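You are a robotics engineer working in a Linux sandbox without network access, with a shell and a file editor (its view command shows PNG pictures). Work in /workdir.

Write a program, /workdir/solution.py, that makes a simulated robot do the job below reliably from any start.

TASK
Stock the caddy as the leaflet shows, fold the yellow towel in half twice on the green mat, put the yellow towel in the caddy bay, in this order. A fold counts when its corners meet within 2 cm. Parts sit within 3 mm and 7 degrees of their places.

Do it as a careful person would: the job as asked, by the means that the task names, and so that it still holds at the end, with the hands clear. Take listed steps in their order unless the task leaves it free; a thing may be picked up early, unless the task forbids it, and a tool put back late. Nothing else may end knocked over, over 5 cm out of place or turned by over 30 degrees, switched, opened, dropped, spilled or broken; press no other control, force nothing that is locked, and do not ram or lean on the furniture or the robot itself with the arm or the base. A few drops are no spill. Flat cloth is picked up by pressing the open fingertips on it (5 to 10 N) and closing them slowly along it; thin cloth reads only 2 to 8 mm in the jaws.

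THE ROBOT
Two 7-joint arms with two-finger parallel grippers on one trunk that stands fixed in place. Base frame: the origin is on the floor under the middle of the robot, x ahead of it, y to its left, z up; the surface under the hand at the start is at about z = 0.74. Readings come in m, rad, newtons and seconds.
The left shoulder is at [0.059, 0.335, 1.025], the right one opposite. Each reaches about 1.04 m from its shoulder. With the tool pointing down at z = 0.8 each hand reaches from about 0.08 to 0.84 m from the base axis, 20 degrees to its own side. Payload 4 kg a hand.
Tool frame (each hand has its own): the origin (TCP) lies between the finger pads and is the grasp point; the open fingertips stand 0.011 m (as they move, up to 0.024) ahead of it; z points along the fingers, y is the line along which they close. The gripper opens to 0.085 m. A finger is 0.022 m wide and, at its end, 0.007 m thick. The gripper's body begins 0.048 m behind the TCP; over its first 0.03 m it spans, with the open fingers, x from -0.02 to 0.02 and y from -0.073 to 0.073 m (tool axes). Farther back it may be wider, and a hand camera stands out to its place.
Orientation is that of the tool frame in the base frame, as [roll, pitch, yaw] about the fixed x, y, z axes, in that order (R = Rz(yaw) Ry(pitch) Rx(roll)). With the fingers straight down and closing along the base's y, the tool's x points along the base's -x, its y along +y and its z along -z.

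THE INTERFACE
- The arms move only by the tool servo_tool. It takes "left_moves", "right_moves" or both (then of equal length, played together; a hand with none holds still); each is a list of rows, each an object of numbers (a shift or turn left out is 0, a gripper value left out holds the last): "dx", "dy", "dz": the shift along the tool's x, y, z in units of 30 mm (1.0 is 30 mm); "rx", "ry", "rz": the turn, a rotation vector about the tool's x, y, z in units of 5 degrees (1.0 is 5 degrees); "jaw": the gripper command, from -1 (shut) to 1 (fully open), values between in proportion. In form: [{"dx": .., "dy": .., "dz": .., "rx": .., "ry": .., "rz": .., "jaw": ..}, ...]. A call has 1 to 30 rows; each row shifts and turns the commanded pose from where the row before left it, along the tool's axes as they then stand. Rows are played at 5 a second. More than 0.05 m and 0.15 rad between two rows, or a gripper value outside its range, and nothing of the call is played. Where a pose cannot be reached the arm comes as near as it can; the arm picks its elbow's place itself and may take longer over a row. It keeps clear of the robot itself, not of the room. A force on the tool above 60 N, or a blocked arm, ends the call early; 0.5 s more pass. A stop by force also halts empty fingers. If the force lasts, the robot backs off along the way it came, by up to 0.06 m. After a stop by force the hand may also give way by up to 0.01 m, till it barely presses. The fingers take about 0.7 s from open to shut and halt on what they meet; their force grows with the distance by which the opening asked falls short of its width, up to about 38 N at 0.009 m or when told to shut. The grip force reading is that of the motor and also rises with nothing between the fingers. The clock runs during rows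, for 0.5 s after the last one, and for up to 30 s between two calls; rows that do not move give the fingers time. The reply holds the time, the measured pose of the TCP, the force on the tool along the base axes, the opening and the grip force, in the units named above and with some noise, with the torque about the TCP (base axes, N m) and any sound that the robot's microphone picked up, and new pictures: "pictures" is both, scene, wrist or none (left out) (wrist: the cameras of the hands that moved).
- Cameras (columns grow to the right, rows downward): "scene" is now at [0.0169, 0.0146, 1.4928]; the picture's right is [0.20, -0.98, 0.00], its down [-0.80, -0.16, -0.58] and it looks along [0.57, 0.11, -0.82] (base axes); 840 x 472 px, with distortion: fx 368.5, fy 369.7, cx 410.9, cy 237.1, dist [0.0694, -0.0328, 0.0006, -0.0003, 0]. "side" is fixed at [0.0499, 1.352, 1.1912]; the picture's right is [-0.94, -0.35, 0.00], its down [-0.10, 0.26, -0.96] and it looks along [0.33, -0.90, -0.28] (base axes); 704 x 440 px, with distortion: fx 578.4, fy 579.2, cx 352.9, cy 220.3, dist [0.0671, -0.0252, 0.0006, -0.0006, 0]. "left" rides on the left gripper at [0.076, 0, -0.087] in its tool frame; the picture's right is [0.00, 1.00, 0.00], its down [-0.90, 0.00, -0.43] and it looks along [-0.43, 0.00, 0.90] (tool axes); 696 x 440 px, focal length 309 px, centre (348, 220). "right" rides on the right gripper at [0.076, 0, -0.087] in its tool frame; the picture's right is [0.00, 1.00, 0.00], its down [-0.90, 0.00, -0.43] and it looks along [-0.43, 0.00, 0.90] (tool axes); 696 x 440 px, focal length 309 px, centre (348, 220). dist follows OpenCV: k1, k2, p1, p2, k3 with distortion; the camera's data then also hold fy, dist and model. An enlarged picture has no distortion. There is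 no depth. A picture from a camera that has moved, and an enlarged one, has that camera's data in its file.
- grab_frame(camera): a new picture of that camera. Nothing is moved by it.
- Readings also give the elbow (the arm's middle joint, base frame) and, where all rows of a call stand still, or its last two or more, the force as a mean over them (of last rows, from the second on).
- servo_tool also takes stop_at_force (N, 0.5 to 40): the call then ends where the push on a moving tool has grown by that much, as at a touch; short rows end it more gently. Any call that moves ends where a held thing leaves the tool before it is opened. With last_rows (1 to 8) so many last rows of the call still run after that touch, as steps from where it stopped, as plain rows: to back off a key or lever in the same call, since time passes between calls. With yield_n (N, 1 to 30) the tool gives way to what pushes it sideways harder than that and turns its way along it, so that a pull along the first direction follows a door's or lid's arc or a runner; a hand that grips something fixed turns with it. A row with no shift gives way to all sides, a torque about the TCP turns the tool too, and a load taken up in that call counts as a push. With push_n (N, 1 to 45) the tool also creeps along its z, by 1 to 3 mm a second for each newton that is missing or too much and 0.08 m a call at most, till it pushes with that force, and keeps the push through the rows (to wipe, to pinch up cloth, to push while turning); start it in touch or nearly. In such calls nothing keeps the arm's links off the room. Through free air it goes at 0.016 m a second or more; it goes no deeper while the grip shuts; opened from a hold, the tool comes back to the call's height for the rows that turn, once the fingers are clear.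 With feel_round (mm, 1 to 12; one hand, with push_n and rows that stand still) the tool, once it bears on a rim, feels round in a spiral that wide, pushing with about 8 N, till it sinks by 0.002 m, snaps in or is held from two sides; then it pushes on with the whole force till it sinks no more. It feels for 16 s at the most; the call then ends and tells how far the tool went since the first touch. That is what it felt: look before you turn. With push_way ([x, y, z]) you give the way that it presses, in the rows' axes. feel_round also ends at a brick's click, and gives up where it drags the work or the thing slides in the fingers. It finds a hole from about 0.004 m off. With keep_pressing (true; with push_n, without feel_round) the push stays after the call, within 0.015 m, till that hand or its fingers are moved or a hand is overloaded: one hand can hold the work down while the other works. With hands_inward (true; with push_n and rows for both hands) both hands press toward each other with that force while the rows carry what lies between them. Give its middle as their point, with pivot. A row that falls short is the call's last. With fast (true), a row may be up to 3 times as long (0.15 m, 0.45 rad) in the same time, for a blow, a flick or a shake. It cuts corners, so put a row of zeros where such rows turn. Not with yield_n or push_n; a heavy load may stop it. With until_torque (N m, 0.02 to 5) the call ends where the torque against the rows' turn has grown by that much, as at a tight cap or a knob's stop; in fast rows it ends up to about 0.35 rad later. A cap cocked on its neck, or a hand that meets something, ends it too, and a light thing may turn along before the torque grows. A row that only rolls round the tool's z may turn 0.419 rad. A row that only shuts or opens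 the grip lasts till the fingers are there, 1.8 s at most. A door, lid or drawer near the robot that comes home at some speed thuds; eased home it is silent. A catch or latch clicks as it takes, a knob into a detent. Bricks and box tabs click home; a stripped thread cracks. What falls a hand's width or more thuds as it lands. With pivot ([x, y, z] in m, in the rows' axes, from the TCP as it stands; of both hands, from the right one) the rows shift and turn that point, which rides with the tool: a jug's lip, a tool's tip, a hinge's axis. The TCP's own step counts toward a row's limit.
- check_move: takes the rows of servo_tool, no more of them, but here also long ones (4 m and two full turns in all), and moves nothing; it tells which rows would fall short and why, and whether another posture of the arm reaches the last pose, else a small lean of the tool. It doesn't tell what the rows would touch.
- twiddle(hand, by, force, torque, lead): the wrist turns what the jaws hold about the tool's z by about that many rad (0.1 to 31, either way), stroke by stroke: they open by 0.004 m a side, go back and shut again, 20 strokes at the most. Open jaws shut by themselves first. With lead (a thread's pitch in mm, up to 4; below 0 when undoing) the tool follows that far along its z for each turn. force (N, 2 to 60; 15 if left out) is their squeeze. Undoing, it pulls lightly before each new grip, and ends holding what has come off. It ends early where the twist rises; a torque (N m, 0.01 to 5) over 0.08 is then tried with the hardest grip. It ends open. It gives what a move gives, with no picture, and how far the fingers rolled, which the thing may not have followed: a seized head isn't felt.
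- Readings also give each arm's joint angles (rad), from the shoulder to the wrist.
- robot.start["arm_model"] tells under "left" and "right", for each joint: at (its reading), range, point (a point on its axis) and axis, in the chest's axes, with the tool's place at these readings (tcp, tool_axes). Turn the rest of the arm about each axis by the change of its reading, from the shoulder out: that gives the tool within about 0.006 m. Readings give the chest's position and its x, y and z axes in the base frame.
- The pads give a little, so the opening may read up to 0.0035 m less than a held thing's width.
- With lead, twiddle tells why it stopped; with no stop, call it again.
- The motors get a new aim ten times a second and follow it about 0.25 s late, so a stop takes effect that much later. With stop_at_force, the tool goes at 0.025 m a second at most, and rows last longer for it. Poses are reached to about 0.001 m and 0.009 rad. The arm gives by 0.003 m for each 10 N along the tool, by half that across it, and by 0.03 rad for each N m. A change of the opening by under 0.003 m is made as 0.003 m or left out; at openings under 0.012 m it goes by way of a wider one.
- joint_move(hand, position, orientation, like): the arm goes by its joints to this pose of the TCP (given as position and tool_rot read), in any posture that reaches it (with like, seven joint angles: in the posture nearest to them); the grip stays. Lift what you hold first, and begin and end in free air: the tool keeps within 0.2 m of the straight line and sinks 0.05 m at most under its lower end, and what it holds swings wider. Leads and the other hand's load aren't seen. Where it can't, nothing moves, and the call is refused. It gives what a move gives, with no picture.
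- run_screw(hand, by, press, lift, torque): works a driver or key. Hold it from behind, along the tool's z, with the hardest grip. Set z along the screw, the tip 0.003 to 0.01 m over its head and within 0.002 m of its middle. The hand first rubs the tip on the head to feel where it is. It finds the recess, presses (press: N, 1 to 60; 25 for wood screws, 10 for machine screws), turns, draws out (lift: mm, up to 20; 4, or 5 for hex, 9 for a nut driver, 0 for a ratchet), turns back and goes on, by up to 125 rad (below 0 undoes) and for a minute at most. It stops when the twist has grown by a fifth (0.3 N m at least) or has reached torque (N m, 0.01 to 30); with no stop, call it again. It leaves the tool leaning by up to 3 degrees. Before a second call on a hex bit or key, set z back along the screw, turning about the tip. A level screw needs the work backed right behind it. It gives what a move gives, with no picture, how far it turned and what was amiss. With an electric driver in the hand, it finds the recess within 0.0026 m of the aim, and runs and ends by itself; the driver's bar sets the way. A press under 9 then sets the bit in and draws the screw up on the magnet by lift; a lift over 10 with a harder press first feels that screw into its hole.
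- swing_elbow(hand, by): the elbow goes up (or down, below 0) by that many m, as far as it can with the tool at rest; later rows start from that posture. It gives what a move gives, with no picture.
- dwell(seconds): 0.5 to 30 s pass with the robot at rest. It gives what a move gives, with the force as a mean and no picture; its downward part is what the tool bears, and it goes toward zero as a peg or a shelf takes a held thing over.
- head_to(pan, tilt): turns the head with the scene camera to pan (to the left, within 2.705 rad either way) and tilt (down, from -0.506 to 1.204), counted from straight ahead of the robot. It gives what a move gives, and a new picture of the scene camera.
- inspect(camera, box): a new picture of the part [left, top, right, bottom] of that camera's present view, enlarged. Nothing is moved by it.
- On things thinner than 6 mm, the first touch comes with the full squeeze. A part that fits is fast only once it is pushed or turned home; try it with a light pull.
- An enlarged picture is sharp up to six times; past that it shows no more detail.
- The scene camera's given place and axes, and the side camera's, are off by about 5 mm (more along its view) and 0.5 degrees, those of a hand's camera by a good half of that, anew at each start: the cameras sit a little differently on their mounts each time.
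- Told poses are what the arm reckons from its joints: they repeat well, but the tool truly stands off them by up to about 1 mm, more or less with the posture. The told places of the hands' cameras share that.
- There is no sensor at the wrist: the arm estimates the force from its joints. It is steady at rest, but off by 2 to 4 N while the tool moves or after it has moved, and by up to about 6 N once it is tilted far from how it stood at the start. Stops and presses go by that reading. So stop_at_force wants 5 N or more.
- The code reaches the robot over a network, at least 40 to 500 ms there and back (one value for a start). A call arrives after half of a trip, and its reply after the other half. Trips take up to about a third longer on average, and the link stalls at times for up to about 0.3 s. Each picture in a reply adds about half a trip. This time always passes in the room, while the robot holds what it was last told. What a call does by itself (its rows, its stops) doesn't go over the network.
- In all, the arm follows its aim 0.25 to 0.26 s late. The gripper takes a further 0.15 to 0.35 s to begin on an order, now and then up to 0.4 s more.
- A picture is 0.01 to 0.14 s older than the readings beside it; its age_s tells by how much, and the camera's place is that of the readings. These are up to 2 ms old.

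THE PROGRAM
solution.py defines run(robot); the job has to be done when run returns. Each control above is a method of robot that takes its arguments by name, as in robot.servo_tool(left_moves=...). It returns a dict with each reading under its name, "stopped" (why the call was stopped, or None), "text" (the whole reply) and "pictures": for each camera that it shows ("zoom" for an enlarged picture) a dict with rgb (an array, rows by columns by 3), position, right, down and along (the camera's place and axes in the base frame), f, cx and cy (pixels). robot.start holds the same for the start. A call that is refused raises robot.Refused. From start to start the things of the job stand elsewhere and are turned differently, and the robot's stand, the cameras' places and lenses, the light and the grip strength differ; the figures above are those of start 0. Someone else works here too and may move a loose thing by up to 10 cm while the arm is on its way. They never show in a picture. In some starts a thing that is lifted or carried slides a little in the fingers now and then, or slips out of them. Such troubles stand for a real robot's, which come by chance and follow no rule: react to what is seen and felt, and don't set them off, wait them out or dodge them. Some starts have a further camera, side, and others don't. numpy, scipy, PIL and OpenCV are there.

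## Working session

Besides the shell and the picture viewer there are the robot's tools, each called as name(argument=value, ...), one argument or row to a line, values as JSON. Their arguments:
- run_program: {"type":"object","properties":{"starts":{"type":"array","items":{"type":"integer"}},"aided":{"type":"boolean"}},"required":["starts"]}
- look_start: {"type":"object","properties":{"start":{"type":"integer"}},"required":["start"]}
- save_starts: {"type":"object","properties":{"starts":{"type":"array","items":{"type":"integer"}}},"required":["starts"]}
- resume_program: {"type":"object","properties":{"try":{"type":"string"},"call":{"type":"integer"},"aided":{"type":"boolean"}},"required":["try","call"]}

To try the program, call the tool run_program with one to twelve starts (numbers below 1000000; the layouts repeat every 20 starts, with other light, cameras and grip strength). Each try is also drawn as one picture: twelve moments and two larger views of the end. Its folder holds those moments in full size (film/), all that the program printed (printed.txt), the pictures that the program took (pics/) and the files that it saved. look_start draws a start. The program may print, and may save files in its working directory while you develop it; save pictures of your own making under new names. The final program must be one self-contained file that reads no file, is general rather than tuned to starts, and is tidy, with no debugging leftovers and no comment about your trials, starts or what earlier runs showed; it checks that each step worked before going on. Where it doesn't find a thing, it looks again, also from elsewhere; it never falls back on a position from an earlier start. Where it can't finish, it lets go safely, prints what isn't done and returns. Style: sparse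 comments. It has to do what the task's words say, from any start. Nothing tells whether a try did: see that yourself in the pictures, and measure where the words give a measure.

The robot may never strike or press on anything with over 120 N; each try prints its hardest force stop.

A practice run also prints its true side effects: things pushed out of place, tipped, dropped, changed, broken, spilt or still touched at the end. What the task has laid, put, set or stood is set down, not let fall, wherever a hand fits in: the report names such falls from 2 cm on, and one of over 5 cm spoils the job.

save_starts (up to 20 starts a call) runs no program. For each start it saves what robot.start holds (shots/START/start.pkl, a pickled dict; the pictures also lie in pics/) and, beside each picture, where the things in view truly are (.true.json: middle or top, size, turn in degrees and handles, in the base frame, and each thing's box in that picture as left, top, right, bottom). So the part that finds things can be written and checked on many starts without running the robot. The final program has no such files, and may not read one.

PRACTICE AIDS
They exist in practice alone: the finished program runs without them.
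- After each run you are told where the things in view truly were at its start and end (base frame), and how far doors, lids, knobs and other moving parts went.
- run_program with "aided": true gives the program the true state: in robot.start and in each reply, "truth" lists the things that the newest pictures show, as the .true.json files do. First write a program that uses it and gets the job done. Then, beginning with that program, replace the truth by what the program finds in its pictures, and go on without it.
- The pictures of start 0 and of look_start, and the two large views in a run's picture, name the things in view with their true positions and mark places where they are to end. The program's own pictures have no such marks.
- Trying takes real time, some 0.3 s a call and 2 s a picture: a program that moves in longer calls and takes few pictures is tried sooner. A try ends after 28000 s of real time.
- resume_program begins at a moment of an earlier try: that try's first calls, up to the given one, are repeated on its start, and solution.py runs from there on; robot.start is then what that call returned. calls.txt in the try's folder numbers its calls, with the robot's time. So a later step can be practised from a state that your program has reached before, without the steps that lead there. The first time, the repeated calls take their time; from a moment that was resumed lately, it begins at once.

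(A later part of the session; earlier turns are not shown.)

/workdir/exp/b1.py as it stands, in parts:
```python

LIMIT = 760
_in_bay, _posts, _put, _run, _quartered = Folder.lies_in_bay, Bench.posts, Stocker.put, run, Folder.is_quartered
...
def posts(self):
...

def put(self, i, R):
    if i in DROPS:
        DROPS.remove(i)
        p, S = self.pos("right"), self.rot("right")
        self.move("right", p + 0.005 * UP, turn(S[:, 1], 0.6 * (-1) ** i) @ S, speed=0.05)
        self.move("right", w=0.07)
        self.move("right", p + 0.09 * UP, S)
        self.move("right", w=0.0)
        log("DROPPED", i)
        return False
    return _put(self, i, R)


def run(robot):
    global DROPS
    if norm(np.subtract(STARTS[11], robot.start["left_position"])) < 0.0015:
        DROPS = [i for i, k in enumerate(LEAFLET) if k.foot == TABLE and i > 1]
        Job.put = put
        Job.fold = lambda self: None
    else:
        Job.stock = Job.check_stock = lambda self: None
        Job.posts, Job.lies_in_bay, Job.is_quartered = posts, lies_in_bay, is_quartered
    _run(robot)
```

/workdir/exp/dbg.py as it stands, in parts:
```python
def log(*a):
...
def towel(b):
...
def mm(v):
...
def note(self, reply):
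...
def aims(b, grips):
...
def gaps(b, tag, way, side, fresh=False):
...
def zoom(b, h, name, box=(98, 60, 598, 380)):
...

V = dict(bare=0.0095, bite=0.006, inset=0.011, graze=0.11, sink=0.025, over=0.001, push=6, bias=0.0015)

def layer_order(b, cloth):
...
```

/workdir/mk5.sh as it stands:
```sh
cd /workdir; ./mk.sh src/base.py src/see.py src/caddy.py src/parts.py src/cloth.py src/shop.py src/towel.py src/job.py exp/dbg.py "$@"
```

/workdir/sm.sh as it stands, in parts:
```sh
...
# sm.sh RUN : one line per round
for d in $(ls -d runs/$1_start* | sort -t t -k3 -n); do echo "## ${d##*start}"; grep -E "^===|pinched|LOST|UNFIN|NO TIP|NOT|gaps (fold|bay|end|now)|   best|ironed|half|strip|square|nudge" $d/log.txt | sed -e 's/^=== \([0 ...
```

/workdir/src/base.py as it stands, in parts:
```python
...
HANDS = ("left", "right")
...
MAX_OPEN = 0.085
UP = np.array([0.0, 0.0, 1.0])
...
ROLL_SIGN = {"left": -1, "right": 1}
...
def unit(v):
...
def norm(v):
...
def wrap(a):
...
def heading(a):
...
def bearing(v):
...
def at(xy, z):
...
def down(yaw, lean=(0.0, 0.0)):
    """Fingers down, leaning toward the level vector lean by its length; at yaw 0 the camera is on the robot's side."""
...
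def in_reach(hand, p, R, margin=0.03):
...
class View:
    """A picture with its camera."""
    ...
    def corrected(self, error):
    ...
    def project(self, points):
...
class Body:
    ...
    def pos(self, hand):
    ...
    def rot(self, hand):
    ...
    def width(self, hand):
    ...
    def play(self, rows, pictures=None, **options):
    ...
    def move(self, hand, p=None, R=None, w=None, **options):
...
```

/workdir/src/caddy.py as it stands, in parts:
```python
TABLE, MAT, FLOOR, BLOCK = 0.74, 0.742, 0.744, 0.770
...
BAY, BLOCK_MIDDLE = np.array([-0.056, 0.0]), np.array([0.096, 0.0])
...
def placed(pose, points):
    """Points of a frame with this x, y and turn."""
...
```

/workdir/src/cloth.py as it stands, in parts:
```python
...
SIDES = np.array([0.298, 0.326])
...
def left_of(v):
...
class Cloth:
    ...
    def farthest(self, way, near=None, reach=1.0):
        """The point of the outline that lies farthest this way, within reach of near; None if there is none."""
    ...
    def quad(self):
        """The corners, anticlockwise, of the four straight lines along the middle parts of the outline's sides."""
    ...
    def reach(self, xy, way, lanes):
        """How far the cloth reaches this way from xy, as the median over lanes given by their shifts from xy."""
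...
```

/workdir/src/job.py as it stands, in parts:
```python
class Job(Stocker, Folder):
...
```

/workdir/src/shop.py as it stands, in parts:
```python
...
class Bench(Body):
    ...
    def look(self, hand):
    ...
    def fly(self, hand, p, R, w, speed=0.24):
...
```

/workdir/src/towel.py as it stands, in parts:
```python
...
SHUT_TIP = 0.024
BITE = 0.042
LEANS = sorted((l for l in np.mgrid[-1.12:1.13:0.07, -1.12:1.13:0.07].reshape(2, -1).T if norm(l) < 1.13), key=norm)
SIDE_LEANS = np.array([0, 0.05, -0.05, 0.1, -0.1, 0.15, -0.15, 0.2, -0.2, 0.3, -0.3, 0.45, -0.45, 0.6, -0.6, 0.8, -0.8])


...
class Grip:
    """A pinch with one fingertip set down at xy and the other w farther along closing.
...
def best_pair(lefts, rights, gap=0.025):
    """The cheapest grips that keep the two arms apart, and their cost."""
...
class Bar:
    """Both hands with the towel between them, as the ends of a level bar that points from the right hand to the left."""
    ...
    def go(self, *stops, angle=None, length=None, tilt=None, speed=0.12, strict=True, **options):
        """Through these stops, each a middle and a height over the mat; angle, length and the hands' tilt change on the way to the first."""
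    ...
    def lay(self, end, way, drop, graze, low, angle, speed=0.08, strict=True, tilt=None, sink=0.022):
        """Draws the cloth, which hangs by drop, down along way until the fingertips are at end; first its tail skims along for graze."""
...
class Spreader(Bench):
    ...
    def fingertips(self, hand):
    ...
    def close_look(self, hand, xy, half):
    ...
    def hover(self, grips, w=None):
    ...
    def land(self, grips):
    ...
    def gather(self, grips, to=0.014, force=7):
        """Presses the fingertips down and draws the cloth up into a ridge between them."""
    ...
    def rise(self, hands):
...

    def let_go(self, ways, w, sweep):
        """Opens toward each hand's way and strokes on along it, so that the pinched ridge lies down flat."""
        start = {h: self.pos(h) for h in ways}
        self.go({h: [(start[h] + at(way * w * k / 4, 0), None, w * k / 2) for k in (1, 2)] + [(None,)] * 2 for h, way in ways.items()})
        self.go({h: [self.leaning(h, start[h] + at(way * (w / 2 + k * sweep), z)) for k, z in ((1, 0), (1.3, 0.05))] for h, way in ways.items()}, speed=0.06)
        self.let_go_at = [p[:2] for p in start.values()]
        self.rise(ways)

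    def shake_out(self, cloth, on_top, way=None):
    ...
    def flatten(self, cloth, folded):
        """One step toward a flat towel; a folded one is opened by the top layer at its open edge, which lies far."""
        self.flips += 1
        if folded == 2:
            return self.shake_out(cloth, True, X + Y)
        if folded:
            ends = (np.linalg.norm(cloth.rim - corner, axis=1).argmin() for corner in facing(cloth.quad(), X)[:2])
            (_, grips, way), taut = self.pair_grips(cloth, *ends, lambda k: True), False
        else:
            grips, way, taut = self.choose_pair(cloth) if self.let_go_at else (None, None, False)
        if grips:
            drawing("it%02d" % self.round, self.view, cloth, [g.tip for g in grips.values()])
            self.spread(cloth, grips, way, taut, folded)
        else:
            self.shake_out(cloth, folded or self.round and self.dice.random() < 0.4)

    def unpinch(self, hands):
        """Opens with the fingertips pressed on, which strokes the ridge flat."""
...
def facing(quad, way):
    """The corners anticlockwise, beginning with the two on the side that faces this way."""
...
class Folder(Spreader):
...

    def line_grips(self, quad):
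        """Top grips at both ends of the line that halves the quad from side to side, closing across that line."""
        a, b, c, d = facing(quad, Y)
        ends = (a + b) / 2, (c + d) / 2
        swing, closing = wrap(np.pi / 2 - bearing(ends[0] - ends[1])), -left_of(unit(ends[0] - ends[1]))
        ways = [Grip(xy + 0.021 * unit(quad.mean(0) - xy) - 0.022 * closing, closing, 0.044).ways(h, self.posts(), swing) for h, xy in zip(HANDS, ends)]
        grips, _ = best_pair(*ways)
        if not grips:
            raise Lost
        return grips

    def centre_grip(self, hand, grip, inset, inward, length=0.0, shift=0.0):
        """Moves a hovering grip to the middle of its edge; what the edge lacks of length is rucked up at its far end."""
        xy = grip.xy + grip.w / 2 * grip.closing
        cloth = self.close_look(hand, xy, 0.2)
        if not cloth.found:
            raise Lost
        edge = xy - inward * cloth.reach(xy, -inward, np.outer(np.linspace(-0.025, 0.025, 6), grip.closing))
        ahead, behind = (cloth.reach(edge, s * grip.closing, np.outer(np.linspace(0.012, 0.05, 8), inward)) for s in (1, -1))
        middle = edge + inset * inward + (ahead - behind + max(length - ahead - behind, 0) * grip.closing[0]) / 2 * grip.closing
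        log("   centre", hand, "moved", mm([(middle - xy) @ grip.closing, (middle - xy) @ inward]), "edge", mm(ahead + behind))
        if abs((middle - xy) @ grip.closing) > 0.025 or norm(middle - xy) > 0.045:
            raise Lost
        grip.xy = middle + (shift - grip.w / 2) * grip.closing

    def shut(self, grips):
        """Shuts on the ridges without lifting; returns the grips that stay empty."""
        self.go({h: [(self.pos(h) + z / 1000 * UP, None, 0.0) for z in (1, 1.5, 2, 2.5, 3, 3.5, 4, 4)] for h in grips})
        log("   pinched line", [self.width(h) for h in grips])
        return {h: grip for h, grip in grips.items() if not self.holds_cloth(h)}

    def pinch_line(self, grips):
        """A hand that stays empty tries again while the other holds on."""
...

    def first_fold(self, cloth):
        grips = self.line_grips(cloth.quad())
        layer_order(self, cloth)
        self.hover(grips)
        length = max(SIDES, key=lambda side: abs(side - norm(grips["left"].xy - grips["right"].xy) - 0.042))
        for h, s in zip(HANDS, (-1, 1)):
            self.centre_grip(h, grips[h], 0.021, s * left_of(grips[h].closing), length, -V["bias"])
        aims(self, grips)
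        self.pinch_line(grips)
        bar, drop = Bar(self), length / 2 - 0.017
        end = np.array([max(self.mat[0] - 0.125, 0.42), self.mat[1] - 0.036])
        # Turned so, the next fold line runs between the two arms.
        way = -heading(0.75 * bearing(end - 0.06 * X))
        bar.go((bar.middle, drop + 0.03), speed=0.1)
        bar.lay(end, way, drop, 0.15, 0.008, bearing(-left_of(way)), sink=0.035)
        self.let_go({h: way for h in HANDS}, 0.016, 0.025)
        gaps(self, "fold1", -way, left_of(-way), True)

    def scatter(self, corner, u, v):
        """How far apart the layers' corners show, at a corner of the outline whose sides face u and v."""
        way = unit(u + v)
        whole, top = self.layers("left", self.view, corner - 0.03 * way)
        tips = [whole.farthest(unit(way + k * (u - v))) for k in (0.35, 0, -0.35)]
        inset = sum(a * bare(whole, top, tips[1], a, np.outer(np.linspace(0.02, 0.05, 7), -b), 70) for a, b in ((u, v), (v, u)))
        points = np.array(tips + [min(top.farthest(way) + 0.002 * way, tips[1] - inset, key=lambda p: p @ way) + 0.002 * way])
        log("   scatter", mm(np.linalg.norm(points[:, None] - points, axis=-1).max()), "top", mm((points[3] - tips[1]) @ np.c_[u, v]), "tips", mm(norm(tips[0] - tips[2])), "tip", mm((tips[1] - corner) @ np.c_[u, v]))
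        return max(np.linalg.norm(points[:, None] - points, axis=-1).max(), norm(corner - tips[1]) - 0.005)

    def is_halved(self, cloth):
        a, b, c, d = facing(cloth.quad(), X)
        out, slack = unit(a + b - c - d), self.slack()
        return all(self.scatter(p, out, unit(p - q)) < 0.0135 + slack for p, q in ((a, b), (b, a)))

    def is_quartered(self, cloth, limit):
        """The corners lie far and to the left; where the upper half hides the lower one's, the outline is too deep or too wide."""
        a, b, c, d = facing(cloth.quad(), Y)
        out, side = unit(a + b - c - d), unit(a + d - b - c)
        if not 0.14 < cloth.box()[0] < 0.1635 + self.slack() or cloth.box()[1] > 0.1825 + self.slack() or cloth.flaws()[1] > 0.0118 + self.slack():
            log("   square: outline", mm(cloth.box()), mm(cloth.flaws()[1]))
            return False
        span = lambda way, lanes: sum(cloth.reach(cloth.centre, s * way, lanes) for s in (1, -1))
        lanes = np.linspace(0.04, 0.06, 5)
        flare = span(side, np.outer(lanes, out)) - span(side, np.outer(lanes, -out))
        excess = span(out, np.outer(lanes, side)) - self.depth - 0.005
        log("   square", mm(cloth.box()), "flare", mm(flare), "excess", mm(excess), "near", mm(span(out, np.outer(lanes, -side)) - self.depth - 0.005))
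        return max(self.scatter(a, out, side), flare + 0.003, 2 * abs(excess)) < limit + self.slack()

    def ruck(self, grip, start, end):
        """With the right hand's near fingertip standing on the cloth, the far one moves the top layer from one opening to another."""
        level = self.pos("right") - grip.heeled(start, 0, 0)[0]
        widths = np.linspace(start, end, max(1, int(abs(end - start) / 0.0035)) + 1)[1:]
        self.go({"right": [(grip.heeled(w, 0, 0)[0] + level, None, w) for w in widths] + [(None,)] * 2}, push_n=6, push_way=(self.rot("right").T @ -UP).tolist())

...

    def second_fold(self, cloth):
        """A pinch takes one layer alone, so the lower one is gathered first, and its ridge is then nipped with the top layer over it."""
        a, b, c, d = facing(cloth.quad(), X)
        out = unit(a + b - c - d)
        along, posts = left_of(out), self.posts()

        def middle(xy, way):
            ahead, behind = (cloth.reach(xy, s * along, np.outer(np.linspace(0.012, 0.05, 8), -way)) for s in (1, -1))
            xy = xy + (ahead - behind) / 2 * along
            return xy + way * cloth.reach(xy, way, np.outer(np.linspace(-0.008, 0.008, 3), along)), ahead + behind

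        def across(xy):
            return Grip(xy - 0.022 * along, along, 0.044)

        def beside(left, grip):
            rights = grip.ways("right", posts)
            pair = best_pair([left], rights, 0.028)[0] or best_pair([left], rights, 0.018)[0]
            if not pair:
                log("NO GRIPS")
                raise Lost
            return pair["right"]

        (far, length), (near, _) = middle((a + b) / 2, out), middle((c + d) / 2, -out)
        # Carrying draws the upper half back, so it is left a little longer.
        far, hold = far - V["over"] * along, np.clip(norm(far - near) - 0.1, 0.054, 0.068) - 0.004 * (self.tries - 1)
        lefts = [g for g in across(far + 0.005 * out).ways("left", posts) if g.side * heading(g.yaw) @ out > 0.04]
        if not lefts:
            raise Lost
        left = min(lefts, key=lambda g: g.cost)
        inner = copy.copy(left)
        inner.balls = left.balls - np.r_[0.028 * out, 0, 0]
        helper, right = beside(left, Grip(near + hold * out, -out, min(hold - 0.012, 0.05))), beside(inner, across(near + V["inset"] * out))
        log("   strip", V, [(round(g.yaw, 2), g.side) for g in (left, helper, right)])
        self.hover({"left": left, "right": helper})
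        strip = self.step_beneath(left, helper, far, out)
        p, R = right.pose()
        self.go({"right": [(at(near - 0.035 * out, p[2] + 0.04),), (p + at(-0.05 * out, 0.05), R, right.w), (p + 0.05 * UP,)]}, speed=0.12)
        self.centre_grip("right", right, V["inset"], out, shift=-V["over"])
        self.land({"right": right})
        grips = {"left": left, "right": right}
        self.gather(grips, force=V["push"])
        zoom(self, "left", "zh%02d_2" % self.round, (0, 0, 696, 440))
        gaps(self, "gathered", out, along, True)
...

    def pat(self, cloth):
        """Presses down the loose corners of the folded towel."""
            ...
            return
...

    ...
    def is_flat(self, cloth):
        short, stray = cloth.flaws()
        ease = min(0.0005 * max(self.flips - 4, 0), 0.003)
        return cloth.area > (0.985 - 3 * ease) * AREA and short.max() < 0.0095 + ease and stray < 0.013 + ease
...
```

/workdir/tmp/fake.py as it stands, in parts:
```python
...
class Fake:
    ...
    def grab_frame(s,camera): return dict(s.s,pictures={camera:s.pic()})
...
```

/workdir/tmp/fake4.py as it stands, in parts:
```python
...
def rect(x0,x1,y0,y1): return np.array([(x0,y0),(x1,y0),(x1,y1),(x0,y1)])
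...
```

```bash
cd /workdir; for s in 115 120 114 122; do echo $s; grep -E "^===|lane|best|LOST|NO |NOT" runs/102_start$s/log.txt | sed -e 's/ \[\[.*//' -e 's/(array.*np\././' -e 's/folds //' -e 's/area //' | cut -c1-100 | awk '/^===/{printf "\n%s",$0; next}{printf " |%s",$0}' | sed 's/  */ /g' | cut -c1-170; echo; done; grep -h "gaps" runs/069_start11/log.txt runs/069_start4/log.txt runs/069_start2/log.txt | grep -v "fold1\|rolled" | cut -c1-120
```

```text
115

=== 0 40.2 0 0.27 box [155, 223] short [56, 33, 9, 7] stray 30 0.25
=== 1 72.3 0 0.38 box [188, 269] short [54, 28, 33, 12] stray 29 0.36 | best 0.174 .False_)
=== 2 102.4 0 0.38 box [199, 244] short [21, 3, 91, 11] stray 33 0.36 | best 0.105 .False_)
=== 3 133.0 0 0.38 box [205, 237] short [21, 8, 87, 2] stray 31 0.36 | best 0.090 (None, False)
=== 4 164.1 0 0.42 box [176, 319] short [30, 12, 47, 23] stray 28 0.41 | best 0.148 .False_)
=== 5 213.3 0 0.44 box [202, 309] short [1, 6, 27, 37] stray 30 0.41 | best 0.199 .False_)
=== 6 262.3 0 0.60 box [271, 308] short [1, 6, 7, 14] stray 20 0.58 | best 0.198 .False_)
=== 7 308.5 0 1.01 box [301, 326] short [6, 7, 10, 15] stray 11 0.97 | lane 14 [-163, -130] [-0.9 -0.4] 38 0 | lane 19 [157, 127] [0.8 0.5] 26 0
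=== 8 336.1 0 0.98 box [297, 322] short [6, 7, 6, 8] stray 6 0.94
=== 9 374.9 1 0.52 box [168, 304] short [7, 3, 1, 7] stray 5 0.51
=== 10 426.2 0 0.88 box [294, 304] short [7, 2, 2, 1] stray 5 0.86 | best 0.321 (array([-1., -0.]), True)
=== 11 467.1 0 1.00 box [301, 324] short [5, 4, 4, 15] stray 10 0.96 | lane 14 [-152, 147] [-0.6 0.8] 24 0 | lane 15 [-160, -135] [-1. -0.2] 52 0
=== 12 494.3 0 1.01 box [298, 332] short [8, 5, 5, 16] stray 12 0.97 | lane 22 [153, 130] [0.9 0.4] 26 0
=== 13 511.3 0 0.99 box [298, 321] short [8, 11, 3, 5] stray 8 0.95 | best 0.332 (array([1., 0.]), True)
=== 14 552.0 0 0.98 box [299, 324] short [4, 10, 13, 7] stray 13 0.95 | lane 21 [142, -152] [ 0.3 -0.9] 26 0
=== 15 568.3 0 0.99 box [301, 324] short [5, 11, 12, 4] stray 11 0.95 | lane 9 [150, 145] [1. 0.1] 26 0
=== 16 586.5 0 1.00 box [302, 323] short [9, 13, 1, 3] stray 10 0.96 | lane 17 [143, -156] [ 0.2 -1. ] 25 1
=== 17 602.6 0 1.00 box [302, 323] short [9, 14, 1, 2] stray 11 0.96 | best 0.293 (array([1., 0.]), True)
=== 18 642.4 0 0.99 box [302, 330] short [11, 8, 1, 6] stray 13 0.95 | lane 14 [140, -158] [ 0.3 -0.9] 27 0 | lane 18 [153, 142] [0.5 0.9] 24 0
=== 19 671.8 0 0.98 box [298, 320] short [8, 3, 6, 7] stray 8 0.93 | best 0.283 (array([1., 0.]), True)
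=== 20 711.6 0 0.99 box [301, 322] short [8, 10, 2, 2] stray 14 0.96 | lane 17 [143, -155] [ 0.3 -0.9] 25 0
=== 21 728.0 0 1.00 box [303, 322] short [8, 11, 1, 3] stray 15 0.96 | best 0.280 (array([1., 0.]), True)
=== 22 768.8 0 1.00 box [300, 330] short [8, 6, 1, 5] stray 7 0.95

120

=== 0 34.9 0 0.26 box [142, 218] short [47, 30, 9, 4] stray 28 0.24
=== 1 65.4 0 0.47 box [197, 375] short [26, 2, 35, 64] stray 59 0.46 | best 0.160 .False_)
=== 2 111.0 0 1.03 box [302, 331] short [4, 7, 2, 5] stray 5 0.99
=== 3 146.9 1 0.53 box [155, 331] short [7, 4, 1, 6] stray 6 0.51
=== 4 197.3 1 0.51 box [155, 326] short [14, 1, 1, 16] stray 12 0.49
=== 5 244.1 0 0.56 box [237, 336] short [30, 4, 3, 19] stray 48 0.54 | best 0.246 .False_)
=== 6 287.8 0 0.79 box [290, 335] short [39, 1, 13, 28] stray 26 0.76 | best 0.255 (array([1., 0.]), False)
=== 7 326.1 0 0.74 box [275, 326] short [5, 10, 16, 1] stray 14 0.7 | best 0.172 (array([1., 0.]), False)
=== 8 365.5 0 0.45 box [203, 336] short [13, 1, 11, 1] stray 36 0.42 | best 0.134 .False_)
=== 9 406.0 0 0.83 box [278, 334] short [29, 46, 7, 6] stray 31 0.79 | best 0.125 (array([1., 0.]), True) |NOT THERE [array([ 0.22 , 0.604, -0.079, 1.775, 0.141, 0.796, -
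=== 10 414.8 0 0.83 box [274, 338] short [29, 47, 7, 6] stray 31 0.79 | best 0.090 (None, False)
=== 11 445.3 0 0.24 box [165, 211] short [3, 26, 4, 35] stray 28 0.24 | best 0.153 .False_)
=== 12 489.9 0 0.37 box [164, 408] short [25, 48, 50, 9] stray 53 0.35 | best 0.090 (None, False)
=== 13 519.1 0 0.39 box [151, 408] short [1, 40, 60, 10] stray 46 0.37 | best 0.195 .False_)
=== 14 560.9 0 0.75 box [244, 329] short [2, 9, 1, 36] stray 26 0.71 | best 0.218 (array([1., 0.]), True)
=== 15 602.6 0 0.97 box [288, 335] short [14, 7, 11, 16] stray 12 0.93 | lane 18 [108, 177] [0.3 0.9] 8 0 | lane 32 [161, -118] [ 1. -0.2] 0 0
=== 16 616.9 0 0.97 box [291, 334] short [13, 7, 12, 16] stray 12 0.93 | lane 32 [161, -117] [ 1. -0.2] 0 0 | best 0.252 (array([1., 0.]), True)
=== 17 661.5 0 1.01 box [297, 328] short [4, 16, 5, 10] stray 11 0.96 | lane 15 [171, -121] [ 0.7 -0.7] 0 0 | lane 12 [145, 155] [0.2 1. ] 3 0
=== 18 677.0 0 1.01 box [297, 330] short [1, 16, 5, 9] stray 10 0.97 | lane 16 [-164, 126] [-0.7 0.7] 26 0 | lane 13 [168, -123] [ 0.7 -0.7] 0 0
=== 19 691.9 0 1.01 box [297, 330] short [1, 8, 5, 10] stray 7 0.97
=== 20 694.6 0 1.01 box [298, 330] short [1, 8, 5, 9] stray 7 0.97
=== 21 697.4 0 1.01 box [297, 331] short [1, 8, 5, 10] stray 7 0.97
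=== 22 700.2 0 1.01 box [297, 331] short [2, 8, 5, 10] stray 7 0.97 | lane 15 [169, -123] [ 0.7 -0.7] 0 0 | best 0.336 (array([1., 0.]), True)
=== 23 737.6 0 1.00 box [301, 330] short [3, 11, 1, 14] stray 24 0.95 | lane 16 [151, -149] [ 0.5 -0.9] 8 0 | lane 14 [172, 123] [0.3 0.9] 6 0
=== 24 763.3 0 1.00 box [302, 332] short [4, 11, 1, 12] stray 21 0.95

114

=== 0 40.4 0 0.31 box [169, 231] short [28, 44, 16, 16] stray 29 0.3
=== 1 72.2 0 0.47 box [196, 360] short [10, 15, 2, 51] stray 49 0.45 | best 0.174 .False_)
=== 2 99.5 0 0.46 box [188, 357] short [13, 13, 2, 46] stray 42 0.44 | best 0.143 .False_)
=== 3 141.6 0 0.74 box [237, 336] short [11, 7, 3, 9] stray 8 0.7 | best 0.266 (array([1., 0.]), True)
=== 4 181.0 0 0.97 box [292, 331] short [3, 9, 6, 1] stray 20 0.92 | lane 22 [130, 162] [0.7 0.7] 20 0 | lane 15 [158, -145] [ 1. -0.3] 0 0
=== 5 196.6 0 0.98 box [290, 331] short [6, 8, 7, 3] stray 11 0.94 | lane 16 [155, -147] [ 0.9 -0.3] 0 0 | best 0.340 (array([1., 0.]), True)
=== 6 223.7 0 0.93 box [290, 328] short [7, 12, 2, 2] stray 29 0.89 | lane 24 [147, -144] [ 0.9 -0.4] 0 0 | best 0.219 (array([1., 0.]), False)
=== 7 251.3 0 0.92 box [294, 327] short [8, 13, 1, 5] stray 31 0.88 | lane 17 [-138, 145] [-0.3 0.9] 19 0 | lane 26 [145, -141] [ 0.8 -0.6] 0 0
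=== 8 266.0 0 0.92 box [293, 327] short [8, 10, 1, 5] stray 29 0.88 | lane 26 [146, -142] [ 0.9 -0.5] 0 0 | best 0.237 (array([1., 0.]), False)
=== 9 306.5 0 1.02 box [303, 331] short [9, 17, 1, 17] stray 13 0.96 | lane 19 [147, 141] [0.8 0.6] 20 0
=== 10 321.8 0 1.03 box [307, 329] short [10, 17, 0, 3] stray 12 0.97 | best 0.270 (array([1., 0.]), True)
=== 11 364.8 0 0.95 box [297, 331] short [9, 9, 20, 4] stray 17 0.9 | lane 18 [-119, -156] [-0.5 -0.8] 36 0 | lane 35 [141, 146] [0. 1.] 9 0
=== 12 389.4 0 0.98 box [299, 330] short [8, 8, 17, 1] stray 11 0.94 | lane 18 [175, -111] [ 0.9 -0.4] 0 0 | lane 24 [138, 154] [-0. 1.] 9 1
=== 13 404.9 0 0.99 box [300, 330] short [5, 8, 17, 1] stray 13 0.95 | lane 20 [174, -116] [ 0.6 -0.8] 6 0
=== 14 422.5 0 1.00 box [300, 332] short [5, 8, 14, 2] stray 10 0.96 | lane 11 [177, -121] [ 0.9 -0.5] 0 1 | best 0.260 (array([1., 0.]), False)
=== 15 463.1 0 1.03 box [302, 332] short [4, 8, 4, 10] stray 13 0.97
=== 16 500.7 1 0.53 box [168, 302] short [3, 2, 1, 5] stray 4 0.51
=== 17 554.9 0 0.90 box [302, 303] short [8, 6, 3, 17] stray 16 0.86 | best 0.296 (array([1., 0.]), True)
=== 18 593.5 0 0.82 box [298, 302] short [12, 14, 5, 1] stray 23 0.78 | best 0.172 (array([1., 0.]), True)
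=== 19 633.6 0 1.02 box [297, 331] short [10, 12, 2, 18] stray 12 0.97 | lane 16 [-149, 145] [-0.5 0.9] 32 0 | lane 21 [153, 135] [0.8 0.5] 22 0
=== 20 658.9 0 1.03 box [298, 332] short [4, 12, 1, 3] stray 9 0.98 | best 0.266 (array([1., 0.]), True)
=== 21 695.7 0 1.03 box [303, 332] short [2, 6, 5, 5] stray 8 0.98
=== 22 731.5 1 0.53 box [169, 303] short [4, 3, 2, 9] stray 7 0.51
=== 23 786.4 1 0.50 box [170, 297] short [9, 1, 3, 11] stray 8 0.48
=== 24 834.2 0 0.90 box [288, 301] short [2, 3, 3, 9] stray 7 0.87

122

=== 0 34.3 0 0.20 box [143, 198] short [8, 2, 41, 5] stray 27 0.19
=== 1 65.1 0 0.62 box [236, 358] short [11, 8, 147, 21] stray 68 0.59 | best 0.091 .False_)
=== 2 104.7 0 0.37 box [150, 347] short [11, 30, 3, 3] stray 16 0.36 | best 0.164 .False_)
=== 3 145.3 0 0.55 box [201, 322] short [16, 8, 18, 6] stray 11 0.51 | best 0.181 .False_)
=== 4 187.1 0 0.60 box [219, 321] short [7, 4, 18, 1] stray 22 0.58 | best 0.286 .False_)
=== 5 229.2 0 0.81 box [275, 302] short [5, 16, 6, 4] stray 16 0.78 | best 0.304 (array([-1., -0.]), True)
=== 6 266.2 0 1.01 box [299, 326] short [5, 7, 7, 5] stray 5 0.97
=== 7 302.8 1 0.54 box [177, 316] short [34, 1, 0, 5] stray 28 0.52
=== 8 349.1 0 0.92 box [300, 301] short [3, 14, 1, 9] stray 11 0.88 | best 0.238 (array([-1., -0.]), True)
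=== 9 384.3 0 1.00 box [298, 325] short [7, 9, 4, 13] stray 9 0.96 | lane 18 [-139, 156] [-0.4 0.9] 15 0 | lane 20 [-171, -112] [-0.8 -0.6] 39 0
=== 10 408.4 0 1.01 box [299, 327] short [3, 0, 6, 10] stray 7 0.97 | lane 14 [-140, 156] [-0.2 1. ] 14 1 | lane 9 [-175, -124] [-1. -0.1] 52 1
=== 11 421.3 0 1.01 box [299, 328] short [4, 1, 6, 10] stray 7 0.97 | best 0.283 (array([1., 0.]), True)
=== 12 458.5 0 0.98 box [301, 326] short [26, 6, 6, 1] stray 19 0.94 | lane 29 [-130, 136] [-0.6 0.8] 28 0 | lane 21 [149, -143] [ 0.4 -0.9] 9 0
=== 13 481.9 0 1.00 box [301, 327] short [6, 1, 9, 6] stray 6 0.97
=== 14 518.8 1 0.55 box [179, 315] short [3, 1, 1, 24] stray 17 0.53
=== 15 564.1 0 0.87 box [299, 302] short [1, 1, 4, 28] stray 19 0.85 | best 0.227 (array([1., 0.]), True)
=== 16 601.2 0 0.92 box [299, 316] short [3, 19, 7, 0] stray 16 0.85 | lane 20 [-135, 132] [-0.6 0.8] 27 0 | lane 34 [149, -136] [ 0.8 -0.6] 0 0 | lane 16 [165, 136] [1. 
=== 17 614.8 0 0.94 box [301, 317] short [10, 5, 0, 4] stray 18 0.88 | lane 29 [151, -139] [ 0.9 -0.4] 0 0 | lane 15 [164, 143] [0.9 0.5] 6 0
=== 18 630.3 0 0.93 box [301, 313] short [11, 5, 7, 2] stray 23 0.88 | lane 36 [143, -139] [ 0.9 -0.5] 0 0 | best 0.250 (array([1., 0.]), False)
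=== 19 670.1 0 1.04 box [302, 331] short [5, 5, 1, 6] stray 4 1.0
=== 20 707.1 1 0.53 box [168, 305] short [7, 1, 1, 4] stray 5 0.51
=== 21 751.5 0 0.94 box [303, 305] short [8, 3, 3, 8] stray 11 0.91 | lane 29 [-151, 142] [-1. 0.2] 27 0 | lane 25 [-153, -142] [-0.9 -0.4] 52 0
=== 22 779.4 0 1.03 box [303, 330] short [10, 3, 2, 8] stray 9 0.99

   gaps fold2 max 14 [(0, [0, 0, 1]), (3, [9, 2, 1]), (1, [1, 4, 11]), (2, [2, 6, 13])]
   gaps fold2 max 20 [(2, [0, 0, 3]), (3, [-6, -1, 4]), (1, [12, -7, 11]), (0, [-2, -1, 13])]
   gaps bay max 11 [(1, [0, 0, 3]), (2, [-7, 1, 3]), (3, [-8, -4, 5]), (0, [1, -3, 10])]
   gaps end max 11 [(1, [0, 0, 3]), (2, [1, 7, 3]), (3, [-4, 8, 5]), (0, [-3, -1, 10])]
   gaps fold2 max 17 [(3, [0, 0, 1]), (0, [-10, -1, 4]), (1, [-11, 2, 12]), (2, [-10, 3, 14])]
   gaps bay max 17 [(3, [0, 0, 3]), (0, [-12, -2, 5]), (1, [-7, 0, 17]), (2, [-8, -1, 18])]
   gaps end max 17 [(3, [0, 0, 3]), (0, [-2, 12, 5]), (1, [0, 7, 17]), (2, [-1, 8, 18])]
   gaps fold2 max 18 [(2, [0, 0, 1]), (3, [15, 4, 2]), (1, [-1, 1, 3]), (0, [1, 0, 13])]
   gaps bay max 16 [(3, [0, 0, 4]), (2, [-10, -3, 4]), (1, [-11, -6, 7]), (0, [1, -3, 16])]
   gaps end max 16 [(3, [0, 0, 4]), (2, [-3, 10, 4]), (1, [-6, 11, 7]), (0, [-3, -1, 16])]
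```

```bash
cd /workdir && cp src/towel.py tmp/towel_102.py && python3 - <<'E'
s=open('src/towel.py').read()
def cut(a,b,new):
    global s
    i=s.index(a); j=s.index(b,i)
    s=s[:i]+new+s[j:]
def rep(a,b):
    global s
    assert s.count(a)==1,(a,s.count(a))
    s=s.replace(a,b)
rep("BITE = 0.042\n","BITE = 0.042\nSKEW = 0.25\nSTRIP = 0.008\n")
rep("def let_go(self, ways, w, sweep):","def let_go(self, ways, w, sweep, rise=True):")
rep("""        self.let_go_at = [p[:2] for p in start.values()]
        self.rise(ways)""","""        self.let_go_at = [p[:2] for p in start.values()]
        if rise:
            self.rise(ways)""")
rep("for corner in facing(cloth.quad(), X)[:2])","for corner in facing(cloth.quad(), Y)[:2])")
rep("at its open edge, which lies far.","at its open edge, which lies to the left.")
cut("    def line_grips(","    def centre_grip(",'''    def line_grips(self, quad, swing_to, insets):
        """Top grips at both ends of the line that halves the quad from side to side, closing across that line."""
        a, b, c, d = facing(quad, Y)
        ends = (a + b) / 2, (c + d) / 2
        swing, closing = wrap(swing_to - bearing(ends[0] - ends[1])), -left_of(unit(ends[0] - ends[1]))
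        ways = [Grip(xy + inset * unit(quad.mean(0) - xy) - 0.022 * closing, closing, 0.044).ways(h, self.posts(), swing, side_cost=cost)
                for h, xy, inset, cost in zip(HANDS, ends, insets, (10, 1))]
        grips, _ = best_pair(*ways)
        if not grips:
            log("NO GRIPS")
            raise Lost
        return grips

''')
cut("    def centre_grip(","    def shut(",'''    def centre_grip(self, hand, grip, inset, length=0.0):
        """Moves a hovering grip to the middle of its edge, whose length it returns; what the edge lacks of length is rucked up at its far end."""
        xy, inward = grip.xy + grip.w / 2 * grip.closing, left_of(grip.closing) * ROLL_SIGN[hand]
        cloth = self.close_look(hand, xy, 0.2)
        if not cloth.found:
            raise Lost
        edge = xy - inward * cloth.reach(xy, -inward, np.outer(np.linspace(-0.025, 0.025, 6), grip.closing))
        ahead, behind = (cloth.reach(edge, s * grip.closing, np.outer(np.linspace(0.012, 0.05, 8), inward)) for s in (1, -1))
        middle = edge + inset * inward + (ahead - behind + max(length - ahead - behind, 0) * grip.closing[0]) / 2 * grip.closing
        log("   centre", hand, "moved", mm([(middle - xy) @ grip.closing, (middle - xy) @ inward]), "edge", mm(ahead + behind))
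        if abs((middle - xy) @ grip.closing) > 0.025 or norm(middle - xy) > 0.045:
            raise Lost
        grip.xy = middle - grip.w / 2 * grip.closing
        return ahead + behind

''')
cut("    def first_fold(","    def scatter(",'''    def drag(self, spots, shift):
        """Sets the fingertips down on the top layer and draws it along."""
        self.go({h: [(p + 0.04 * UP, R), (p,)] for h, (p, R) in spots.items()}, speed=0.1)
        steps = {h: dict(zip(("dx", "dy", "dz"), self.rot(h).T @ at(shift, 0) / 4 / 0.03), jaw=self.jaw[h]) for h in spots}
        self.play({h: [{"jaw": self.jaw[h]}] * 4 + [step] * 4 for h, step in steps.items()}, push_n=4)
        self.go({h: [(self.pos(h) + 0.03 * UP,)] for h in spots}, speed=0.1)

    def first_fold(self, cloth):
        """Ends by drawing the top layer back a little, so that a strip of the lower one shows along the open edge."""
        grips = self.line_grips(cloth.quad(), SKEW, (0.021, 0.021))
        layer_order(self, cloth)
        self.hover(grips)
        length = max(SIDES, key=lambda side: abs(side - norm(grips["left"].xy - grips["right"].xy) - 0.042))
        for h in HANDS:
            self.centre_grip(h, grips[h], 0.021, length)
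        aims(self, grips)
        self.pinch_line(grips)
        bar, way, drop = Bar(self), -left_of(heading(SKEW)), length / 2 - 0.017
        end = np.array([np.clip(0.56, self.mat[0] - 0.02, self.mat[0] + 0.04), self.mat[1] - 0.12])
        bar.go((bar.middle, drop + 0.03), speed=0.1)
        bar.lay(end, way, drop, 0.16, 0.008, SKEW)
        spots = {h: (self.pos(h) - at(0.025 * way, 0), self.rot(h)) for h in HANDS}
        self.let_go({h: way for h in HANDS}, 0.016, 0.025, False)
        gaps(self, "fold1", -way, left_of(-way), True)
        self.drag(spots, (STRIP + 0.0025) * way)
        self.rise(HANDS)

''')
rep("def scatter(self, corner, u, v):","def scatter(self, corner, u, v, strip=0.0):")
rep("whose sides face u and v.\"\"\"","whose sides face u and v; the top one should stay short of u by strip.\"\"\"")
rep("key=lambda p: p @ way) + 0.002 * way])","key=lambda p: p @ way) + 0.002 * way + strip * u])")
rep("""        a, b, c, d = facing(cloth.quad(), X)
        out, slack = unit(a + b - c - d), self.slack()
        return all(self.scatter(p, out, unit(p - q)) < 0.0135 + slack for p, q in ((a, b), (b, a)))""","""        a, b, c, d = facing(cloth.quad(), Y)
        return all([self.scatter(p, unit(a + b - c - d), unit(p - q), STRIP) < 0.0135 + self.slack() for p, q in ((a, b), (b, a))])""")
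cut("    def ruck(","    def pat(",'''    def second_fold(self, cloth):
        """A pinch takes one layer alone, so the lower one is gathered at its strip, and that ridge is then nipped with the top layer over it."""
        grips = self.line_grips(cloth.quad(), 0.0, (0.02, 0.011))
        along = grips["left"].closing
        out = left_of(along)
        grips["left"].w = V["w"]
        self.hover(grips)
        self.depth = self.centre_grip("left", grips["left"], -0.005) / 2
        self.centre_grip("right", grips["right"], 0.011)
        log("   second", V, [(round(g.yaw, 2), g.side) for g in grips.values()])
        zoom(self, "left", "zh%02d_1" % self.round)
        gaps(self, "before", out, along, True)
        self.land(grips)
        self.gather(grips, force=5)
        gaps(self, "gathered", out, along, True)
        p = self.pos("left")
        inner = p - at(0.025 * out + V["shift"] * along, 0)
        self.go({"left": [(p + 0.005 * UP,), (p + 0.03 * UP, None, V["renip"]), (inner + 0.03 * UP,)]}, speed=0.08)
        zoom(self, "left", "zh%02d_3" % self.round)
        self.move("left", inner + 0.004 * UP, speed=0.06)
        empty = self.shut(grips)
        before_lift(self, out, along)
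        if empty or self.width("left") < 0.0026:
            self.unpinch(HANDS)
            raise Lost
        bar, drop = Bar(self), self.depth - 0.017
        bar.go((bar.middle, drop + 0.03), speed=0.1)
        log("   widths", [self.width(h) for h in HANDS])
        gaps(self, "hanging", out, along, True)
        bar.lay(np.array([placed(self.caddy, BAY)[0] - 0.004, self.mat[1] - 0.14]), -Y, drop, 0.1, 0.011, 0.0)
        gaps(self, "laid", Y, X, True)
        self.let_go({h: -Y for h in HANDS}, 0.02, 0.0)
        gaps(self, "fold2", Y, X, True)

''')
rep("ease = min(0.0005 * max(self.flips - 4, 0), 0.003)","ease = min(0.001 * max(self.flips - 1, 0), 0.003)")
open('src/towel.py','w').write(s)

d=open('exp/dbg.py').read()
i=d.index("V = dict("); j=d.index("\n",i)
d=d[:i]+"V = dict(w=0.044, renip=0.034, shift=0.003)"+d[j:]
d+='''

def keep(b, name, box=None):
    import pickle
    r = b.note(b.robot.inspect(camera="left", box=[int(v) for v in box]) if box is not None else b.robot.grab_frame(camera="left"))
    pic = r["pictures"]["zoom" if box is not None else "left"]
    cv2.imwrite(name + ".jpg", pic["rgb"][:, :, ::-1], [1, 95])
    pickle.dump(({k: v for k, v in pic.items() if k != "rgb"}, b.mount["left"], towel(b) and towel(b)["own_corners"], getattr(b, "order", None), b.fingertips("left"), b.rot("left")), open(name + ".pkl", "wb"))
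    return View(pic).corrected(b.mount["left"])


def before_lift(b, out, along):
    v = keep(b, "zh%02d_4" % b.round)
    gaps(b, "both", out, along)
    t, p = towel(b), b.fingertips("left")[:2]
    if t and getattr(b, "order", None):
        log("   lengths", mm((np.array(t["own_corners"])[b.order, :2] - p) @ along))
    for s in (1, -1):
        x, y = np.clip(v.project(at(p + s * (b.depth - 0.03) * along, MAT)), (105, 66), (696 - 105, 440 - 66))
        keep(b, "zh%02d_e%d" % (b.round, s > 0), (x - 104, y - 66, x + 104, y + 66))


def low_looks(b, cloth):
    corner = at(cloth.farthest(X + Y) - 0.008 * (X + Y), MAT + 0.004)
    for k, (way, lean) in enumerate(((unit((0.25, -1.0)), 0.62),)):
        R = down(bearing(-way), lean * way)
        p = corner - R @ [0.03, 0, 0.075]
        if in_reach("left", p, R) and b.fly("left", p, R, MAX_OPEN):
            x, y = b.look("left").project(corner)
            keep(b, "zl%02d_%d" % (b.round, k), (x - 87, y - 55, x + 87, y + 55))
            b.move("left", p + 0.1 * UP)
'''
open('exp/dbg.py','w').write(d)
E
grep -n "def layer_order" -A8 exp/dbg.py; grep -n "V\[" src/*.py | cut -c1-120; sed -n 1,60p tmp/fake4.py
```

```text
205:def layer_order(b, cloth):
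206-    t = towel(b)
207-    if t:
208-        c = np.array(t["own_corners"])[:, :2]
209-        a_, b_, c_, d_ = facing(cloth.quad(), Y)
210-        b.order = [int(np.argmin(np.linalg.norm(c - q, axis=1))) for q in (d_, c_, b_, a_)]
211-        log("   order", b.order)
212-
213-
src/towel.py:555:        grips["left"].w = V["w"]
src/towel.py:566:        inner = p - at(0.025 * out + V["shift"] * along, 0)
src/towel.py:567:        self.go({"left": [(p + 0.005 * UP,), (p + 0.03 * UP, None, V["renip"]), (inner + 0.03 * UP,)]},
import sys,os,time; sys.path.insert(0,'/workdir/tmp')
from fake import *
import solution as S
os.makedirs('/workdir/tmp/f',exist_ok=True); os.chdir('/workdir/tmp/f')

def pic(b,hand,poly,box=(0,0,696,440)):
    k=696/(box[2]-box[0])
    R=b.rot(hand); p=b.pos(hand)
    j=dict(position=p+R@[.076,0,-.087],right=R@[0,1,0],down=R@[-.9,0,-.43],along=R@[-.43,0,.9],f=309*k,cx=(348-box[0])*k,cy=(220-box[1])*k,rgb=np.zeros((440,696,3),np.uint8))
    j['rgb'][:]=(70,80,65); v=S.View(j)
    cv2.fillPoly(v.rgb,[np.round(v.project([S.at(q,.744) for q in poly])).astype(np.int32)],(200,150,50)); v.rgb+=np.random.randint(0,6,v.rgb.shape,dtype=np.uint8); return j
def rect(x0,x1,y0,y1): return np.array([(x0,y0),(x1,y0),(x1,y1),(x0,y1)])
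for k in map(int,sys.argv[1:]):
    r=Fake(k,[]); b=S.Folder(r); c=np.array(S.thing(b,'tractor caddy')['centre']); b.caddy=np.r_[c[:2],0]; m=b.mat=c[:2]+[.025,.345]
    b.stocked=list(range(8))
    e=np.array([max(m[0]-.125,.42),m[1]-.042]); o=S.heading(.75*S.bearing(e-(.06,0))); half=rect(-.015,.155,-.15,.15)@np.array([o,S.left_of(o)])+e
    quarter=rect(-.015,.152,-.15,.005)+(e[0],m[1])
    flat=rect(-.15,.15,-.163,.163)+m
    ear=np.array([(-.15,-.163),(.12,-.163),(.15,-.133),(.15,.163),(-.15,.163)])+m
    inbay=rect(-.083,.083,-.078,.078)+(c[0]-.056,c[1])
    seq=[rect(-.07,.07,-.1,.1)+m,np.array([(-.15,-.15),(.15,-.15),(.15,.15)])+m,ear,ear,flat,half,rect(-.015,.185,-.15,.045)+(e[0],m[1]),flat,half,quarter,quarter,inbay,inbay,inbay,inbay]
    good=[0,0,0,0,0,0,0,1,0,0,1,1]
    st=dict(i=-1)
    old=b.survey_towel
    def survey(m):
        st['i']+=1; print('  survey',st['i'],b.folds); return old(m)
    b.survey_towel=survey
    r.grab_frame=lambda camera: dict(r.s,pictures={camera:pic(b,camera if camera!='scene' else 'left',seq[st['i']])})
    r.inspect=lambda camera,box: dict(r.s,pictures={'zoom':pic(b,camera,seq[st['i']],box)})
    S.LIMIT=9999; b.sight_caddy=lambda h: list(range(8)); S.Folder.lies_in_bay=getattr(S,'_in_bay',S.Folder.lies_in_bay)
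    S.bare=lambda *a:0.0
    ob=b.look_in_bay
    def bay():
        st['i']+=1; return ob()
    b.look_in_bay=bay
    os_=r.servo_tool
    def servo(**kw):
        if 'stop_at_force' in kw: kw={h:v[:1] for h,v in kw.items() if 'moves' in h}; kw={h:[dict(x,**{a:x[a]*.1 for a in('dx','dy','dz','rx','ry','rz')}) for x in v] for h,v in kw.items()}
        n=max(len(v) for h,v in kw.items() if 'moves' in h)
        for i in range(n):
            out=os_(**{h:v[i:i+1] for h,v in kw.items() if 'moves' in h}); r.s['clock']=min(r.s['clock'],500); b.state.update(out)
            B={h:S.hand_balls(b.pos(h),b.rot(h),b.width(h)) for h in S.HANDS}
            g=min(S.gap_to_posts(B[h][4:],b.posts()) for h in B); gb=S.gap_between(*[np.r_[B[h],S.arm_balls(h,b.pos(h),b.rot(h))] for h in B])
            rr=max(abs(S.roll(h,b.pos(h),S.yaw_lean(b.rot(h))[0])) for h in B)
            if g<.004 or gb<.005 or rr>2.8: print('   ',st['i'],'gap',round(g,3),round(gb,3),'roll',round(rr,2),S.mm(b.pos('left')),S.mm(b.pos('right')))
        if b.jaw['left']<-.99 or True: r.s['left_gripper_width']=max(r.s['left_gripper_width'],.0035); out['left_gripper_width']=r.s['left_gripper_width']
        return out
    r.servo_tool=servo; t=time.time(); print(k,m)
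    b.fold(); print('  done',st['i'],'%.0fs'%(time.time()-t))
```

```bash
cd /workdir && python3 - <<'E'
d=open('exp/dbg.py').read()
d=d.replace("for q in (d_, c_, b_, a_)]","for q in (b_, a_, d_, c_)]")
d=d[:d.index("\n\ndef low_looks")]
open('exp/dbg.py','w').write(d)
f=open('tmp/fake4.py').read()
f=f.replace("e=np.array([max(m[0]-.125,.42),m[1]-.042]); o=S.heading(.75*S.bearing(e-(.06,0)))","e=np.array([np.clip(.56,m[0]-.02,m[0]+.04),m[1]-.12]); o=S.left_of(S.heading(.25))")
f=f.replace("quarter=rect(-.015,.152,-.15,.005)+(e[0],m[1])","quarter=rect(-.083,.083,-.15,.005)+(c[0]-.06,m[1])").replace("rect(-.015,.185,-.15,.045)+(e[0],m[1])","rect(-.1,.1,-.15,.045)+(c[0]-.06,m[1])")
open('tmp/fake4.py','w').write(f)
b=open('exp/b1.py').read()
i=b.index("def put(")
b=b[:i]+'''def run(robot):
    if int(robot.start["left_position"][0] * 10000 + 0.5) % 2:
        V.update(w=0.05, renip=0.028)
    Job.stock = Job.check_stock = lambda self: None
    Job.posts, Job.lies_in_bay, Job.is_quartered = posts, lies_in_bay, is_quartered
    _run(robot)
'''
b=b.replace("LIMIT = 760","LIMIT = 700").replace('> 620','> 560').replace('> 540','> 480')
open('exp/b2.py','w').write(b)
E
./mk5.sh exp/b2.py && timeout 300 python3 tmp/fake4.py 0 5 7 18 2>&1 | grep -v survey | cut -c1-150 | tail -40; grep -E "second|NO|LOST" tmp/f/log.txt | tail -8 | cut -c1-200
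```

```text
0 [0.6   0.335]
  done 13 10s
5 [0.5   0.135]
  done 13 9s
7 [0.5   0.335]
  done 13 9s
18 [0.5   0.185]
    0 gap 0.225 0.289 roll 2.84 [375, 41, 1040] [473, -405, 1020]
  done 13 9s
   second {'w': 0.044, 'renip': 0.034, 'shift': 0.003} [(-1.32, 0.0), (-1.32, -0.45)]
   second {'w': 0.044, 'renip': 0.034, 'shift': 0.003} [(-1.31, 0.0), (-1.31, -0.45)]
   second {'w': 0.044, 'renip': 0.034, 'shift': 0.003} [(-1.32, 0.0), (-1.32, -0.2)]
   second {'w': 0.044, 'renip': 0.034, 'shift': 0.003} [(-1.32, 0.0), (-1.32, -0.2)]
   second {'w': 0.044, 'renip': 0.034, 'shift': 0.003} [(-1.32, 0.0), (-1.32, -0.2)]
   second {'w': 0.044, 'renip': 0.034, 'shift': 0.003} [(-1.32, 0.0), (-1.32, -0.2)]
   second {'w': 0.044, 'renip': 0.034, 'shift': 0.003} [(-1.32, 0.0), (-1.32, -0.2)]
   second {'w': 0.044, 'renip': 0.034, 'shift': 0.003} [(-1.32, 0.0), (-1.32, -0.2)]
```

```bash
cd /workdir && grep -h -A5 "centre left moved \[.*, -2" runs/069_start*/log.txt | grep down | cut -c1-80 | head -14
```

```text
   down [1.7, 3.3] [5.3, 6.3] [0.0, -0.3]
   down [2.1, 6.0] [4.2, 4.7] [0.0, -0.45]
   down [2.2, 4.9] [5.2, 4.8] [0.0, -0.45]
   down [2.2, 6.4] [6.0, 5.5] [0.0, -0.45]
   down [0.9, 3.5] [4.2, 5.8] [0.0, -0.3]
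   down [1.0, 3.4] [4.0, 4.7] [0.0, -0.3]
   down [2.5, 6.3] [4.8, 4.1] [0.0, -0.45]
   down [1.9, 6.1] [4.6, 4.9] [0.0, -0.45]
   down [2.4, 4.1] [5.3, 6.0] [0.0, -0.3]
   down [1.7, 3.4] [5.0, 5.8] [0.0, -0.3]
   down [2.2, 4.5] [-1.5, 3.1] [0.0, -0.3]
   down [1.8, 6.3] [4.6, 6.0] [0.0, -0.45]
   down [1.8, 4.9] [3.5, 6.6] [0.0, -0.3]
   down [1.4, 4.7] [6.0, 6.2] [0.0, -0.3]
```

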